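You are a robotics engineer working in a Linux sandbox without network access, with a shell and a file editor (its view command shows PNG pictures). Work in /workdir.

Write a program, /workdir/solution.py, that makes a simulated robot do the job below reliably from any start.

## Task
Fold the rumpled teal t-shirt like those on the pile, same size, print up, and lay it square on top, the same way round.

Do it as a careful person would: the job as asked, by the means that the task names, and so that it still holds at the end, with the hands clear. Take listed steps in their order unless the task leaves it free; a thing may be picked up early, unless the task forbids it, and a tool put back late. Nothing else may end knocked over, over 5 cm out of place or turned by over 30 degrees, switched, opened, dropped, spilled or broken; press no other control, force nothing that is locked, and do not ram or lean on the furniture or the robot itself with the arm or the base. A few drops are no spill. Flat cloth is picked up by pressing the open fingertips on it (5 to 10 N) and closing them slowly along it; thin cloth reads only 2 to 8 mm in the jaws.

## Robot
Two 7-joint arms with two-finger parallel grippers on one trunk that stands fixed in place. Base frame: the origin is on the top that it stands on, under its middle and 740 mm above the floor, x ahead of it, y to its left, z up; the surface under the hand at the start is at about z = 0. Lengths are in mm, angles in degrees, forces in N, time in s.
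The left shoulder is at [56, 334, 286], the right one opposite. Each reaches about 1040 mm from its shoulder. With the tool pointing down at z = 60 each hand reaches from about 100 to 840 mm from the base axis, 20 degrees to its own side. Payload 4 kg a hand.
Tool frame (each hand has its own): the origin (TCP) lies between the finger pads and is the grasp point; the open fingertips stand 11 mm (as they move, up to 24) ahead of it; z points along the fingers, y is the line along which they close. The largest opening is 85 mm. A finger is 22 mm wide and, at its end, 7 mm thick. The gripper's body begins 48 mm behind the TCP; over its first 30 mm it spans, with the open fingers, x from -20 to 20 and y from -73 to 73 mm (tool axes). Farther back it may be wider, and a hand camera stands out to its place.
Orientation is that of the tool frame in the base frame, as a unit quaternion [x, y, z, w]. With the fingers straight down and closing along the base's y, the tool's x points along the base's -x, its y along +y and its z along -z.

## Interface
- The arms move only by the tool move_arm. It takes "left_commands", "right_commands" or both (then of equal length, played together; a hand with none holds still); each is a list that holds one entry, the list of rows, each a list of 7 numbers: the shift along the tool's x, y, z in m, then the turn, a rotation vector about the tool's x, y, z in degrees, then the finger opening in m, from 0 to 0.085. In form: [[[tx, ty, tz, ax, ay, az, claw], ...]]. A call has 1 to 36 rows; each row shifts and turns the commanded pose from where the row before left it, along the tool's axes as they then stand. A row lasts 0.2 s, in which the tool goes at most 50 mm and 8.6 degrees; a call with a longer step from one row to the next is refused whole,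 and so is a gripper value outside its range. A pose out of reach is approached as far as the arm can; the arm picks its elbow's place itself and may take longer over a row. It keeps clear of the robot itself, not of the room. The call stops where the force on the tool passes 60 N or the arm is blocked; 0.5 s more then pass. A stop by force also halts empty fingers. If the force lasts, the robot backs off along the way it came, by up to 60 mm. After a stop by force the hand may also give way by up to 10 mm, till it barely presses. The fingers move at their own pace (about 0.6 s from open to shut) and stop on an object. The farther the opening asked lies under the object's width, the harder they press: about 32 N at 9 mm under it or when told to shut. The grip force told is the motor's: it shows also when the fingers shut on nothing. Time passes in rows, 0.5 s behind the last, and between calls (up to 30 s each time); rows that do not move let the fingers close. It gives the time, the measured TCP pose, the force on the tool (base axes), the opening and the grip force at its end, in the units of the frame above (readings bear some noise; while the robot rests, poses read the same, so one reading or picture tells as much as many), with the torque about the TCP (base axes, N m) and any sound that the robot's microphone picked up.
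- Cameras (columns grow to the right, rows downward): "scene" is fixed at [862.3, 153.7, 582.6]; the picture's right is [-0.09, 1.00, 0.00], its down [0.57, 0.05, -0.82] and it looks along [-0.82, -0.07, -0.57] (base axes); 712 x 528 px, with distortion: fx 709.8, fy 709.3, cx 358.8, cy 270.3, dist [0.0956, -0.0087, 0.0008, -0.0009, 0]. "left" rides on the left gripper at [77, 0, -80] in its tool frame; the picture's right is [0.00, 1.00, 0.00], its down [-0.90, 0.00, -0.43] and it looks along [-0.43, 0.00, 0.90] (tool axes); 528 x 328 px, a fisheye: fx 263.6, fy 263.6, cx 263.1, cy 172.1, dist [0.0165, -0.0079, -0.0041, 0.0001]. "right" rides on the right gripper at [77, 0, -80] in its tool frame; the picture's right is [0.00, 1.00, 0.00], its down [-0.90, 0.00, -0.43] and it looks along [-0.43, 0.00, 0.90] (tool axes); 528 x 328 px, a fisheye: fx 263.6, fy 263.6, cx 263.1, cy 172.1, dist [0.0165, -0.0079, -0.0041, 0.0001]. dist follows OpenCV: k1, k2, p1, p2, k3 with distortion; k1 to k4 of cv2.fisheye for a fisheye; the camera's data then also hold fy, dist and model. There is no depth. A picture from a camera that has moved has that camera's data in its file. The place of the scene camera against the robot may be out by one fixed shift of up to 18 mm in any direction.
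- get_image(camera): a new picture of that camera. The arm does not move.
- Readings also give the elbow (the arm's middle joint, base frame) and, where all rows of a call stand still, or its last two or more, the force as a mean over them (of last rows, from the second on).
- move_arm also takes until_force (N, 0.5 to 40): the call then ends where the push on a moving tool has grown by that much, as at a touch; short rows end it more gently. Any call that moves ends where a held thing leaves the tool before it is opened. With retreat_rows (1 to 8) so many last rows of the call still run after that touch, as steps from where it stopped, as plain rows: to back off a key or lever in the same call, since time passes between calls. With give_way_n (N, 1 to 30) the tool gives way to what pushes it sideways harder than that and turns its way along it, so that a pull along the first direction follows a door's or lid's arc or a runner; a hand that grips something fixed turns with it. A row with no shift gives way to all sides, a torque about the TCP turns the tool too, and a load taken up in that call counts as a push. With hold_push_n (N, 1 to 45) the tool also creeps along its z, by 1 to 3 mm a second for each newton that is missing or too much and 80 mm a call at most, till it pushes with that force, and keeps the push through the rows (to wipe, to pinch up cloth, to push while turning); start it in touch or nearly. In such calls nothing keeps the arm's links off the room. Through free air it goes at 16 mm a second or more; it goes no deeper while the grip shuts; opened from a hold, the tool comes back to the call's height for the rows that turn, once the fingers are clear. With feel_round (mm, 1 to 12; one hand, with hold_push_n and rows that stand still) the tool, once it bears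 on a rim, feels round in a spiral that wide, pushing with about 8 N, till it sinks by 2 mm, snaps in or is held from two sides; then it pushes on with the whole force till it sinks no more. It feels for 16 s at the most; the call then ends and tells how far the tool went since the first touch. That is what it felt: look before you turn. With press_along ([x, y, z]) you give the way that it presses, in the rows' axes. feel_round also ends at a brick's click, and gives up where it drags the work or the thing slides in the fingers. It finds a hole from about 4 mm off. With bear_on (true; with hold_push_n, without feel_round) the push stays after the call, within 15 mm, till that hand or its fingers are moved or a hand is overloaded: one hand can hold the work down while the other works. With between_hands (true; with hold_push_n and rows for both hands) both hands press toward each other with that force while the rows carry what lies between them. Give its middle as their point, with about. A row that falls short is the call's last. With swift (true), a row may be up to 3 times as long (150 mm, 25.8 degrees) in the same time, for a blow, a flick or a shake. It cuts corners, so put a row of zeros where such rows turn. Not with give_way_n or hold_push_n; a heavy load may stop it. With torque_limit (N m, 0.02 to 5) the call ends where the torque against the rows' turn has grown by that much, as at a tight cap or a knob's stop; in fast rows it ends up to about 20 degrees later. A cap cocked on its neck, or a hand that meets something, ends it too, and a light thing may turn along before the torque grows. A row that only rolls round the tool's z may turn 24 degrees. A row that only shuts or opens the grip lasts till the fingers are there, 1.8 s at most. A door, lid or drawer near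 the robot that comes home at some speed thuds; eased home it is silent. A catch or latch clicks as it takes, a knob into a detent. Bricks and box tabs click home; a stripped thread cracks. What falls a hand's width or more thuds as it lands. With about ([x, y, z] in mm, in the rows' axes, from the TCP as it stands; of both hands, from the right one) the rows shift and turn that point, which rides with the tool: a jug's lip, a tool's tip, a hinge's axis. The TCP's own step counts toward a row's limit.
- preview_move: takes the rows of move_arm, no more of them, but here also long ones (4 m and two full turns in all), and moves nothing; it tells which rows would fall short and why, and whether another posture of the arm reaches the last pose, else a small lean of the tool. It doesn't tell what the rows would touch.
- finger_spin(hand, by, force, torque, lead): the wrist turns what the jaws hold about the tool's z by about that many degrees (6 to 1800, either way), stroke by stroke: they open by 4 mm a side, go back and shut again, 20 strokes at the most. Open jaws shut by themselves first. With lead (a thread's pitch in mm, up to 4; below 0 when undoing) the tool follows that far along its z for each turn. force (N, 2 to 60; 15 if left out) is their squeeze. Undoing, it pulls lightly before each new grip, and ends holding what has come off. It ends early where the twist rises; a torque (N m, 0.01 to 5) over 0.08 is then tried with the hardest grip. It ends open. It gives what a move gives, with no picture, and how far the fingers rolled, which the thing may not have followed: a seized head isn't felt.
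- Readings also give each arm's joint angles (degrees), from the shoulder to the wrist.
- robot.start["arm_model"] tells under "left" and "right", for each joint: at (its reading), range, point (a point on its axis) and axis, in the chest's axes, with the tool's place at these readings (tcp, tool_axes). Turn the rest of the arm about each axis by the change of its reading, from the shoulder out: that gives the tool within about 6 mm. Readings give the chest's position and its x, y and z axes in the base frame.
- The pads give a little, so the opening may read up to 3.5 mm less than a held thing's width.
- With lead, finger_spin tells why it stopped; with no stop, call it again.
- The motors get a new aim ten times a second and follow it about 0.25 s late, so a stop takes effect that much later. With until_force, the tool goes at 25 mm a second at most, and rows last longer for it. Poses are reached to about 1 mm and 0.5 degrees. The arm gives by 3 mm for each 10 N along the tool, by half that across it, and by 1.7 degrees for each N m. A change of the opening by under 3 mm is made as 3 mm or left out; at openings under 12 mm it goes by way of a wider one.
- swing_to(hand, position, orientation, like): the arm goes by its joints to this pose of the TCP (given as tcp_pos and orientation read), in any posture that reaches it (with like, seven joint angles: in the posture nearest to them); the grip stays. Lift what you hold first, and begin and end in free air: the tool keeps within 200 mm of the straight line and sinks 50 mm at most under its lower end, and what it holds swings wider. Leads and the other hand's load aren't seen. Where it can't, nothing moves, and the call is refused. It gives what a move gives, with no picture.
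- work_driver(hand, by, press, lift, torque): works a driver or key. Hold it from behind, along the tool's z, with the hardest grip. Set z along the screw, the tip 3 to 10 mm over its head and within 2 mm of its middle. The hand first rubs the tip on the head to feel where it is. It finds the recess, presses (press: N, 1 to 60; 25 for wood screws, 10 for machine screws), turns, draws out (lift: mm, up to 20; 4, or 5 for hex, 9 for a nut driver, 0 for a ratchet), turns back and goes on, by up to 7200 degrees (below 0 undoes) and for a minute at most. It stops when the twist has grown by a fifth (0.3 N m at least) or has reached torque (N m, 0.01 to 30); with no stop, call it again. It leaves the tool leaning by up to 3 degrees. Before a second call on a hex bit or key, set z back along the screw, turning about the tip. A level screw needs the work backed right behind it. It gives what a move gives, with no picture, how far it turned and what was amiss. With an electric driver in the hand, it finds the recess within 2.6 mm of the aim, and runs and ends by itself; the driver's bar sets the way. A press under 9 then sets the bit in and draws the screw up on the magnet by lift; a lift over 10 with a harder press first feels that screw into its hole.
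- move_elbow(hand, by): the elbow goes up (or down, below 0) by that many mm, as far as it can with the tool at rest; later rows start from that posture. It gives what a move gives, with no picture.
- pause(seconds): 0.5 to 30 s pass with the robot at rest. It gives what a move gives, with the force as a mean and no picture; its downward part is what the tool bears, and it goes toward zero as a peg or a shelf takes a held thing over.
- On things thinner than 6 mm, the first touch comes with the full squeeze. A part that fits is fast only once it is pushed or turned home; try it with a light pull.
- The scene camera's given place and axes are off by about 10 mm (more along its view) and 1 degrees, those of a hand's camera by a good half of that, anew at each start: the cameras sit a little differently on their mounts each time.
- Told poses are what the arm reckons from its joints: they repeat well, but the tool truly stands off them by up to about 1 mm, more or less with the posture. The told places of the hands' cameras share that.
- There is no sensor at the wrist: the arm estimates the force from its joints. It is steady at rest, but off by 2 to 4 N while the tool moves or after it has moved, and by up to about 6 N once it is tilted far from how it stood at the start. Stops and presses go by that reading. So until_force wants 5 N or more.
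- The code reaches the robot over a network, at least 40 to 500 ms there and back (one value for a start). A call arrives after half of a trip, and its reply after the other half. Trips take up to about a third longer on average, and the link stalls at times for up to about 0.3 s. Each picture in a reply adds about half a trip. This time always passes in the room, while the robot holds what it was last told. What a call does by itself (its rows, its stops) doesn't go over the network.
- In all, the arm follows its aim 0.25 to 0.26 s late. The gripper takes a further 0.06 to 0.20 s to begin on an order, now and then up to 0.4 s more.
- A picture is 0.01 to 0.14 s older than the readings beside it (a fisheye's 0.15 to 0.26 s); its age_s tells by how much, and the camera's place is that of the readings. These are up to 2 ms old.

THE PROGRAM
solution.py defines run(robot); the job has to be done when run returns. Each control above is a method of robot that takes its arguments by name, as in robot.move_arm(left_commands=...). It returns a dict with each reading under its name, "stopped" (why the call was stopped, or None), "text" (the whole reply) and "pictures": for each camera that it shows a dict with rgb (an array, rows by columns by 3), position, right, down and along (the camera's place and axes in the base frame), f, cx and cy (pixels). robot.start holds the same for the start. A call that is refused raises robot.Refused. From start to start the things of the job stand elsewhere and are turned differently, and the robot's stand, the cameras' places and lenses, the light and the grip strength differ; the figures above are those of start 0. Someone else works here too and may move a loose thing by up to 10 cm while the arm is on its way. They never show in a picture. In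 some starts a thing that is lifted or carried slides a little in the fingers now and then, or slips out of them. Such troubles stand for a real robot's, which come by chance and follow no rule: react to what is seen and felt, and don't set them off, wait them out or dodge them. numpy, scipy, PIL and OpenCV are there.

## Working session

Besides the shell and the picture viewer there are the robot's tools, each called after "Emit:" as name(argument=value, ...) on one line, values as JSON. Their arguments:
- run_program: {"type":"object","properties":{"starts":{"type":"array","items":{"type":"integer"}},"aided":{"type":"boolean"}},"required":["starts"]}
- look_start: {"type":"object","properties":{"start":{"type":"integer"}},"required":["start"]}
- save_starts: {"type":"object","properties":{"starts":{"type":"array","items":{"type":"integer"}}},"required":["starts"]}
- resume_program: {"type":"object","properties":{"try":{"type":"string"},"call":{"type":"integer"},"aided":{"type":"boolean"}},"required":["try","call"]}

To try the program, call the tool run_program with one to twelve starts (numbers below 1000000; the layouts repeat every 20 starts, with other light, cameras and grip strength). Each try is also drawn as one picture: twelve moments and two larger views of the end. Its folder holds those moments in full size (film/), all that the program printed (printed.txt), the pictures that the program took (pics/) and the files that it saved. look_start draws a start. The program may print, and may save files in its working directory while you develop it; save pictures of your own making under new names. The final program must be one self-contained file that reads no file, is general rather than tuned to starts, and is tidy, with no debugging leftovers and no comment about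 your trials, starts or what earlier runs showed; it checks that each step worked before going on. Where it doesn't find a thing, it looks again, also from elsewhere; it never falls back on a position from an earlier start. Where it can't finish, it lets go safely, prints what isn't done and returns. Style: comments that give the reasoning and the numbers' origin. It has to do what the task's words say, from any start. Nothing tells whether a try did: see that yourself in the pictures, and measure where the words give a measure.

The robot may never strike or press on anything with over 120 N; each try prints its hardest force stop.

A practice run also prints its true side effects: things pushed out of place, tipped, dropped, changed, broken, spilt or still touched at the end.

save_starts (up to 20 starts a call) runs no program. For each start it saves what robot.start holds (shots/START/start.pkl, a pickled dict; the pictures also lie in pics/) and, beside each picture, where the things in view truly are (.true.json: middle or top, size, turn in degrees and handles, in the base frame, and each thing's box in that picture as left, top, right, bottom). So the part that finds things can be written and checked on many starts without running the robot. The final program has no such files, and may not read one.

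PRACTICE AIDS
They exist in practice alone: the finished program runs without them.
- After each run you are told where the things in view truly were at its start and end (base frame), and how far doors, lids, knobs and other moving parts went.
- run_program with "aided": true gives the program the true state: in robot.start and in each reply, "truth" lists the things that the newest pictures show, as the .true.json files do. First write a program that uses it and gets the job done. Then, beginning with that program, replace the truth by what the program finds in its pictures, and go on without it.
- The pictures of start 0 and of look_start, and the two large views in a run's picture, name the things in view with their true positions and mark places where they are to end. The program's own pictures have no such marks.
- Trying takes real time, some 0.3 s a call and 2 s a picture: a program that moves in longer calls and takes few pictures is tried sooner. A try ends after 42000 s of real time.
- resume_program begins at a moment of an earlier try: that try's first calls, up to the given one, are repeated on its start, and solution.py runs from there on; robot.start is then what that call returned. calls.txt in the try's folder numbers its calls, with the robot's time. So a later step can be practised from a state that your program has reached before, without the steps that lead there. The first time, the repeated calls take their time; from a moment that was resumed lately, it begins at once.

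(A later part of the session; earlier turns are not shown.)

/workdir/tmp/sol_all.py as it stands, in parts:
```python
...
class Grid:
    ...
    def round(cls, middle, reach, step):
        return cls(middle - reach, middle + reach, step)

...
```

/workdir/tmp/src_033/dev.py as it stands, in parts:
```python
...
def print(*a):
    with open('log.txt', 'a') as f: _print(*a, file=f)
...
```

Emit:
run_program(starts=[120,121,122,123,124,125,126,127,128,129,130,131], aided=false)

```text
start 120: the program ran to its end; ended at 1123 s after 367 calls; force stops 0; side effects: none; picture: runs/034_start120/film.png
truly, at the start (base frame, mm): toddler t-shirt middle [400.0, 119.0, 26.0], its own corners (two of the hem, then the upper outer ends) [[383.0, 126.0, 1.0], [413.0, 67.0, 1.0], [432.0, 29.0, 5.0], [339.0, 196.0, 1.0]], the middle of its top edge [393.0, 4.0, 1.0], 24% lying open; folded toddler t-shirt middle [341.0, 417.0, 52.0], turned 77.0 degrees; folded toddler t-shirt middle [332.0, 427.0, 31.0], turned 78.0 degrees; folded toddler t-shirt middle [337.0, 419.0, 10.0], turned 76.0 degrees
truly, at the end (base frame, mm): toddler t-shirt middle [351.0, 409.0, 75.0], its own corners (two of the hem, then the upper outer ends) [[252.0, 373.0, 70.0], [259.0, 472.0, 67.0], [307.0, 377.0, 82.0], [331.0, 468.0, 77.0]], the middle of its top edge [238.0, 427.0, 64.0], 27% lying open; size sign middle [-50.0, 520.0, 45.0], turned 90.0 degrees
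The shirt lies folded on the pile.

start 121: the program ran to its end; ended at 767 s after 251 calls; force stops 0; side effects: none; picture: runs/034_start121/film.png
truly, at the start (base frame, mm): toddler t-shirt middle [292.0, 15.0, 26.0], its own corners (two of the hem, then the upper outer ends) [[279.0, 29.0, 1.0], [283.0, -38.0, 1.0], [287.0, -80.0, 5.0], [267.0, 110.0, 1.0]], the middle of its top edge [240.0, -88.0, 1.0], 24% lying open; folded toddler t-shirt middle [536.0, 292.0, 52.0], turned 37.0 degrees; folded toddler t-shirt middle [535.0, 305.0, 31.0], turned 38.0 degrees; folded toddler t-shirt middle [536.0, 298.0, 10.0], turned 36.0 degrees; size sign middle [332.0, 686.0, 45.0], turned 45.0 degrees
truly, at the end (base frame, mm): toddler t-shirt middle [545.0, 284.0, 74.0], its own corners (two of the hem, then the upper outer ends) [[482.0, 342.0, 66.0], [535.0, 368.0, 69.0], [471.0, 284.0, 78.0], [569.0, 360.0, 82.0]], the middle of its top edge [467.0, 382.0, 64.0], 27% lying open; size sign middle [332.0, 686.0, 45.0], turned 45.0 degrees
The shirt lies folded on the pile.

start 122: the program ran to its end; ended at 604 s after 212 calls; force stops 0; side effects: none; picture: runs/034_start122/film.png
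truly, at the start (base frame, mm): toddler t-shirt middle [371.0, -247.0, 26.0], its own corners (two of the hem, then the upper outer ends) [[352.0, -249.0, 1.0], [407.0, -287.0, 1.0], [442.0, -310.0, 5.0], [280.0, -209.0, 1.0]], the middle of its top edge [420.0, -352.0, 1.0], 24% lying open; folded toddler t-shirt middle [364.0, 133.0, 52.0], turned 62.0 degrees; folded toddler t-shirt middle [358.0, 135.0, 31.0], turned 63.0 degrees; folded toddler t-shirt middle [361.0, 128.0, 10.0], turned 60.0 degrees
truly, at the end (base frame, mm): toddler t-shirt middle [369.0, 124.0, 77.0], its own corners (two of the hem, then the upper outer ends) [[266.0, 120.0, 65.0], [314.0, 215.0, 68.0], [315.0, 93.0, 77.0], [345.0, 194.0, 79.0]], the middle of its top edge [267.0, 179.0, 64.0], 28% lying open
The shirt lies folded on the pile.

start 123: the program ran to its end; ended at 654 s after 215 calls; force stops 0; side effects: none; picture: runs/034_start123/film.png
truly, at the start (base frame, mm): toddler t-shirt middle [290.0, -35.0, 26.0], its own corners (two of the hem, then the upper outer ends) [[286.0, -17.0, 1.0], [257.0, -77.0, 1.0], [240.0, -116.0, 5.0], [313.0, 61.0, 1.0]], the middle of its top edge [195.0, -100.0, 1.0], 23% lying open; folded toddler t-shirt middle [600.0, 193.0, 52.0], turned 43.0 degrees; folded toddler t-shirt middle [594.0, 203.0, 31.0], turned 45.0 degrees; folded toddler t-shirt middle [596.0, 196.0, 10.0], turned 42.0 degrees
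truly, at the end (base frame, mm): toddler t-shirt middle [605.0, 185.0, 75.0], its own corners (two of the hem, then the upper outer ends) [[505.0, 200.0, 69.0], [575.0, 256.0, 76.0], [534.0, 189.0, 87.0], [621.0, 242.0, 73.0]], the middle of its top edge [523.0, 277.0, 63.0], 29% lying open; size sign middle [332.0, 545.0, 45.0], turned 45.0 degrees
The shirt lies folded on the pile.

start 124: the program ran to its end; ended at 1698 s after 624 calls; force stops 0; side effects: none; picture: runs/034_start124/film.png
truly, at the start (base frame, mm): toddler t-shirt middle [385.0, -39.0, 26.0], its own corners (two of the hem, then the upper outer ends) [[375.0, -23.0, 1.0], [367.0, -89.0, 1.0], [363.0, -131.0, 5.0], [376.0, 60.0, 1.0]], the middle of its top edge [316.0, -131.0, 1.0], 24% lying open; folded toddler t-shirt middle [607.0, 279.0, 52.0], turned 29.0 degrees; folded toddler t-shirt middle [607.0, 291.0, 31.0], turned 30.0 degrees; folded toddler t-shirt middle [604.0, 282.0, 10.0], turned 28.0 degrees
truly, at the end (base frame, mm): toddler t-shirt middle [612.0, 268.0, 73.0], its own corners (two of the hem, then the upper outer ends) [[518.0, 295.0, 65.0], [621.0, 361.0, 69.0], [549.0, 290.0, 81.0], [642.0, 336.0, 73.0]], the middle of its top edge [557.0, 385.0, 63.0], 31% lying open; size sign middle [403.0, 615.0, 45.0], turned 45.0 degrees
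a pinch came up short
a pinch came up short
the folded shirt is not square
the shirt does not lie square on the pile
The shirt lies folded on the pile.

start 125: the program ran to its end; ended at 631 s after 214 calls; force stops 0; side effects: none; picture: runs/034_start125/film.png
truly, at the start (base frame, mm): toddler t-shirt middle [349.0, -6.0, 26.0], its own corners (two of the hem, then the upper outer ends) [[341.0, 11.0, 1.0], [327.0, -54.0, 1.0], [318.0, -95.0, 5.0], [351.0, 93.0, 1.0]], the middle of its top edge [271.0, -90.0, 1.0], 24% lying open; folded toddler t-shirt middle [531.0, 169.0, 52.0], turned 27.0 degrees; folded toddler t-shirt middle [531.0, 180.0, 31.0], turned 28.0 degrees; folded toddler t-shirt middle [528.0, 170.0, 10.0], turned 26.0 degrees
truly, at the end (base frame, mm): toddler t-shirt middle [542.0, 156.0, 74.0], its own corners (two of the hem, then the upper outer ends) [[469.0, 216.0, 66.0], [543.0, 253.0, 69.0], [473.0, 163.0, 80.0], [580.0, 223.0, 76.0]], the middle of its top edge [487.0, 265.0, 64.0], 28% lying open; size sign middle [367.0, 580.0, 45.0], turned 45.0 degrees
The shirt lies folded on the pile.

start 126: the program ran to its end; ended at 957 s after 300 calls; force stops 0; side effects: none; picture: runs/034_start126/film.png
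truly, at the start (base frame, mm): toddler t-shirt middle [340.0, -6.0, 26.0], its own corners (two of the hem, then the upper outer ends) [[339.0, 13.0, 1.0], [301.0, -42.0, 1.0], [278.0, -77.0, 5.0], [378.0, 86.0, 1.0]], the middle of its top edge [237.0, -55.0, 1.0], 24% lying open; folded toddler t-shirt middle [545.0, 284.0, 52.0], turned 46.0 degrees; folded toddler t-shirt middle [536.0, 293.0, 31.0], turned 48.0 degrees; folded toddler t-shirt middle [540.0, 285.0, 10.0], turned 45.0 degrees
truly, at the end (base frame, mm): toddler t-shirt middle [552.0, 278.0, 75.0], its own corners (two of the hem, then the upper outer ends) [[469.0, 313.0, 68.0], [510.0, 370.0, 70.0], [472.0, 277.0, 82.0], [577.0, 343.0, 75.0]], the middle of its top edge [477.0, 367.0, 64.0], 26% lying open; size sign middle [367.0, 651.0, 45.0], turned 45.0 degrees
The shirt lies folded on the pile.

start 127: the program ran to its end; ended at 1007 s after 340 calls; force stops 0; side effects: none; picture: runs/034_start127/film.png
truly, at the start (base frame, mm): toddler t-shirt middle [423.0, 83.0, 26.0], its own corners (two of the hem, then the upper outer ends) [[415.0, 100.0, 1.0], [399.0, 35.0, 1.0], [390.0, -6.0, 5.0], [427.0, 182.0, 1.0]], the middle of its top edge [344.0, 0.0, 1.0], 24% lying open; folded toddler t-shirt middle [646.0, 324.0, 52.0], turned 55.0 degrees; folded toddler t-shirt middle [634.0, 329.0, 31.0], turned 56.0 degrees; folded toddler t-shirt middle [635.0, 321.0, 10.0], turned 53.0 degrees
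truly, at the end (base frame, mm): toddler t-shirt middle [654.0, 315.0, 74.0], its own corners (two of the hem, then the upper outer ends) [[550.0, 321.0, 69.0], [635.0, 412.0, 79.0], [583.0, 294.0, 80.0], [654.0, 381.0, 81.0]], the middle of its top edge [563.0, 388.0, 64.0], 28% lying open
The shirt lies folded on the pile.

start 128: the program ran to its end; ended at 1020 s after 345 calls; force stops 0; side effects: none; picture: runs/034_start128/film.png
truly, at the start (base frame, mm): toddler t-shirt middle [344.0, 97.0, 26.0], its own corners (two of the hem, then the upper outer ends) [[340.0, 116.0, 1.0], [311.0, 55.0, 1.0], [294.0, 17.0, 5.0], [368.0, 193.0, 1.0]], the middle of its top edge [250.0, 32.0, 1.0], 24% lying open; folded toddler t-shirt middle [590.0, 339.0, 52.0], turned 26.0 degrees; folded toddler t-shirt middle [590.0, 350.0, 31.0], turned 27.0 degrees; folded toddler t-shirt middle [586.0, 340.0, 10.0], turned 24.0 degrees; size sign middle [403.0, 686.0, 45.0], turned 45.0 degrees
truly, at the end (base frame, mm): toddler t-shirt middle [598.0, 328.0, 76.0], its own corners (two of the hem, then the upper outer ends) [[539.0, 387.0, 70.0], [618.0, 424.0, 65.0], [539.0, 349.0, 81.0], [646.0, 368.0, 75.0]], the middle of its top edge [544.0, 444.0, 64.0], 28% lying open; size sign middle [403.0, 686.0, 45.0], turned 45.0 degrees
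a pinch came up short
The shirt lies folded on the pile.

start 129: the program ran to its end; ended at 737 s after 239 calls; force stops 0; side effects: none; picture: runs/034_start129/film.png
truly, at the start (base frame, mm): toddler t-shirt middle [284.0, 31.0, 26.0], its own corners (two of the hem, then the upper outer ends) [[278.0, 49.0, 1.0], [255.0, -14.0, 1.0], [242.0, -54.0, 5.0], [298.0, 129.0, 1.0]], the middle of its top edge [196.0, -43.0, 1.0], 24% lying open; folded toddler t-shirt middle [590.0, 300.0, 52.0], turned 39.0 degrees; folded toddler t-shirt middle [587.0, 311.0, 31.0], turned 40.0 degrees; folded toddler t-shirt middle [589.0, 304.0, 10.0], turned 38.0 degrees; size sign middle [367.0, 651.0, 45.0], turned 45.0 degrees
truly, at the end (base frame, mm): toddler t-shirt middle [596.0, 290.0, 75.0], its own corners (two of the hem, then the upper outer ends) [[507.0, 321.0, 65.0], [575.0, 377.0, 66.0], [514.0, 279.0, 88.0], [614.0, 365.0, 78.0]], the middle of its top edge [508.0, 380.0, 65.0], 28% lying open; size sign middle [367.0, 651.0, 45.0], turned 45.0 degrees
The shirt lies folded on the pile.

start 130: the program ran to its end; ended at 703 s after 231 calls; force stops 0; side effects: none; picture: runs/034_start130/film.png
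truly, at the start (base frame, mm): toddler t-shirt middle [394.0, -32.0, 26.0], its own corners (two of the hem, then the upper outer ends) [[385.0, -15.0, 1.0], [371.0, -81.0, 1.0], [363.0, -122.0, 5.0], [394.0, 67.0, 1.0]], the middle of its top edge [317.0, -117.0, 1.0], 24% lying open; folded toddler t-shirt middle [631.0, 258.0, 52.0], turned 71.0 degrees; folded toddler t-shirt middle [625.0, 266.0, 31.0], turned 72.0 degrees; folded toddler t-shirt middle [629.0, 259.0, 10.0], turned 70.0 degrees
truly, at the end (base frame, mm): toddler t-shirt middle [647.0, 251.0, 74.0], its own corners (two of the hem, then the upper outer ends) [[540.0, 208.0, 67.0], [568.0, 309.0, 68.0], [596.0, 218.0, 81.0], [641.0, 317.0, 73.0]], the middle of its top edge [532.0, 288.0, 64.0], 28% lying open; size sign middle [403.0, 615.0, 45.0], turned 45.0 degrees
The shirt lies folded on the pile.

start 131: the program ran to its end; ended at 1310 s after 475 calls; force stops 0; side effects: none; picture: runs/034_start131/film.png
truly, at the start (base frame, mm): toddler t-shirt middle [370.0, 72.0, 26.0], its own corners (two of the hem, then the upper outer ends) [[357.0, 85.0, 1.0], [362.0, 19.0, 1.0], [366.0, -23.0, 5.0], [343.0, 166.0, 1.0]], the middle of its top edge [320.0, -32.0, 1.0], 24% lying open; folded toddler t-shirt middle [618.0, 352.0, 52.0], turned 37.0 degrees; folded toddler t-shirt middle [618.0, 365.0, 31.0], turned 38.0 degrees; folded toddler t-shirt middle [619.0, 358.0, 10.0], turned 35.0 degrees
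truly, at the end (base frame, mm): toddler t-shirt middle [624.0, 340.0, 74.0], its own corners (two of the hem, then the upper outer ends) [[557.0, 388.0, 70.0], [648.0, 464.0, 69.0], [555.0, 337.0, 82.0], [636.0, 403.0, 77.0]], the middle of its top edge [548.0, 435.0, 64.0], 29% lying open; size sign middle [403.0, 686.0, 45.0], turned 45.0 degrees
the shirt does not lie square on the pile
The shirt lies folded on the pile.
```

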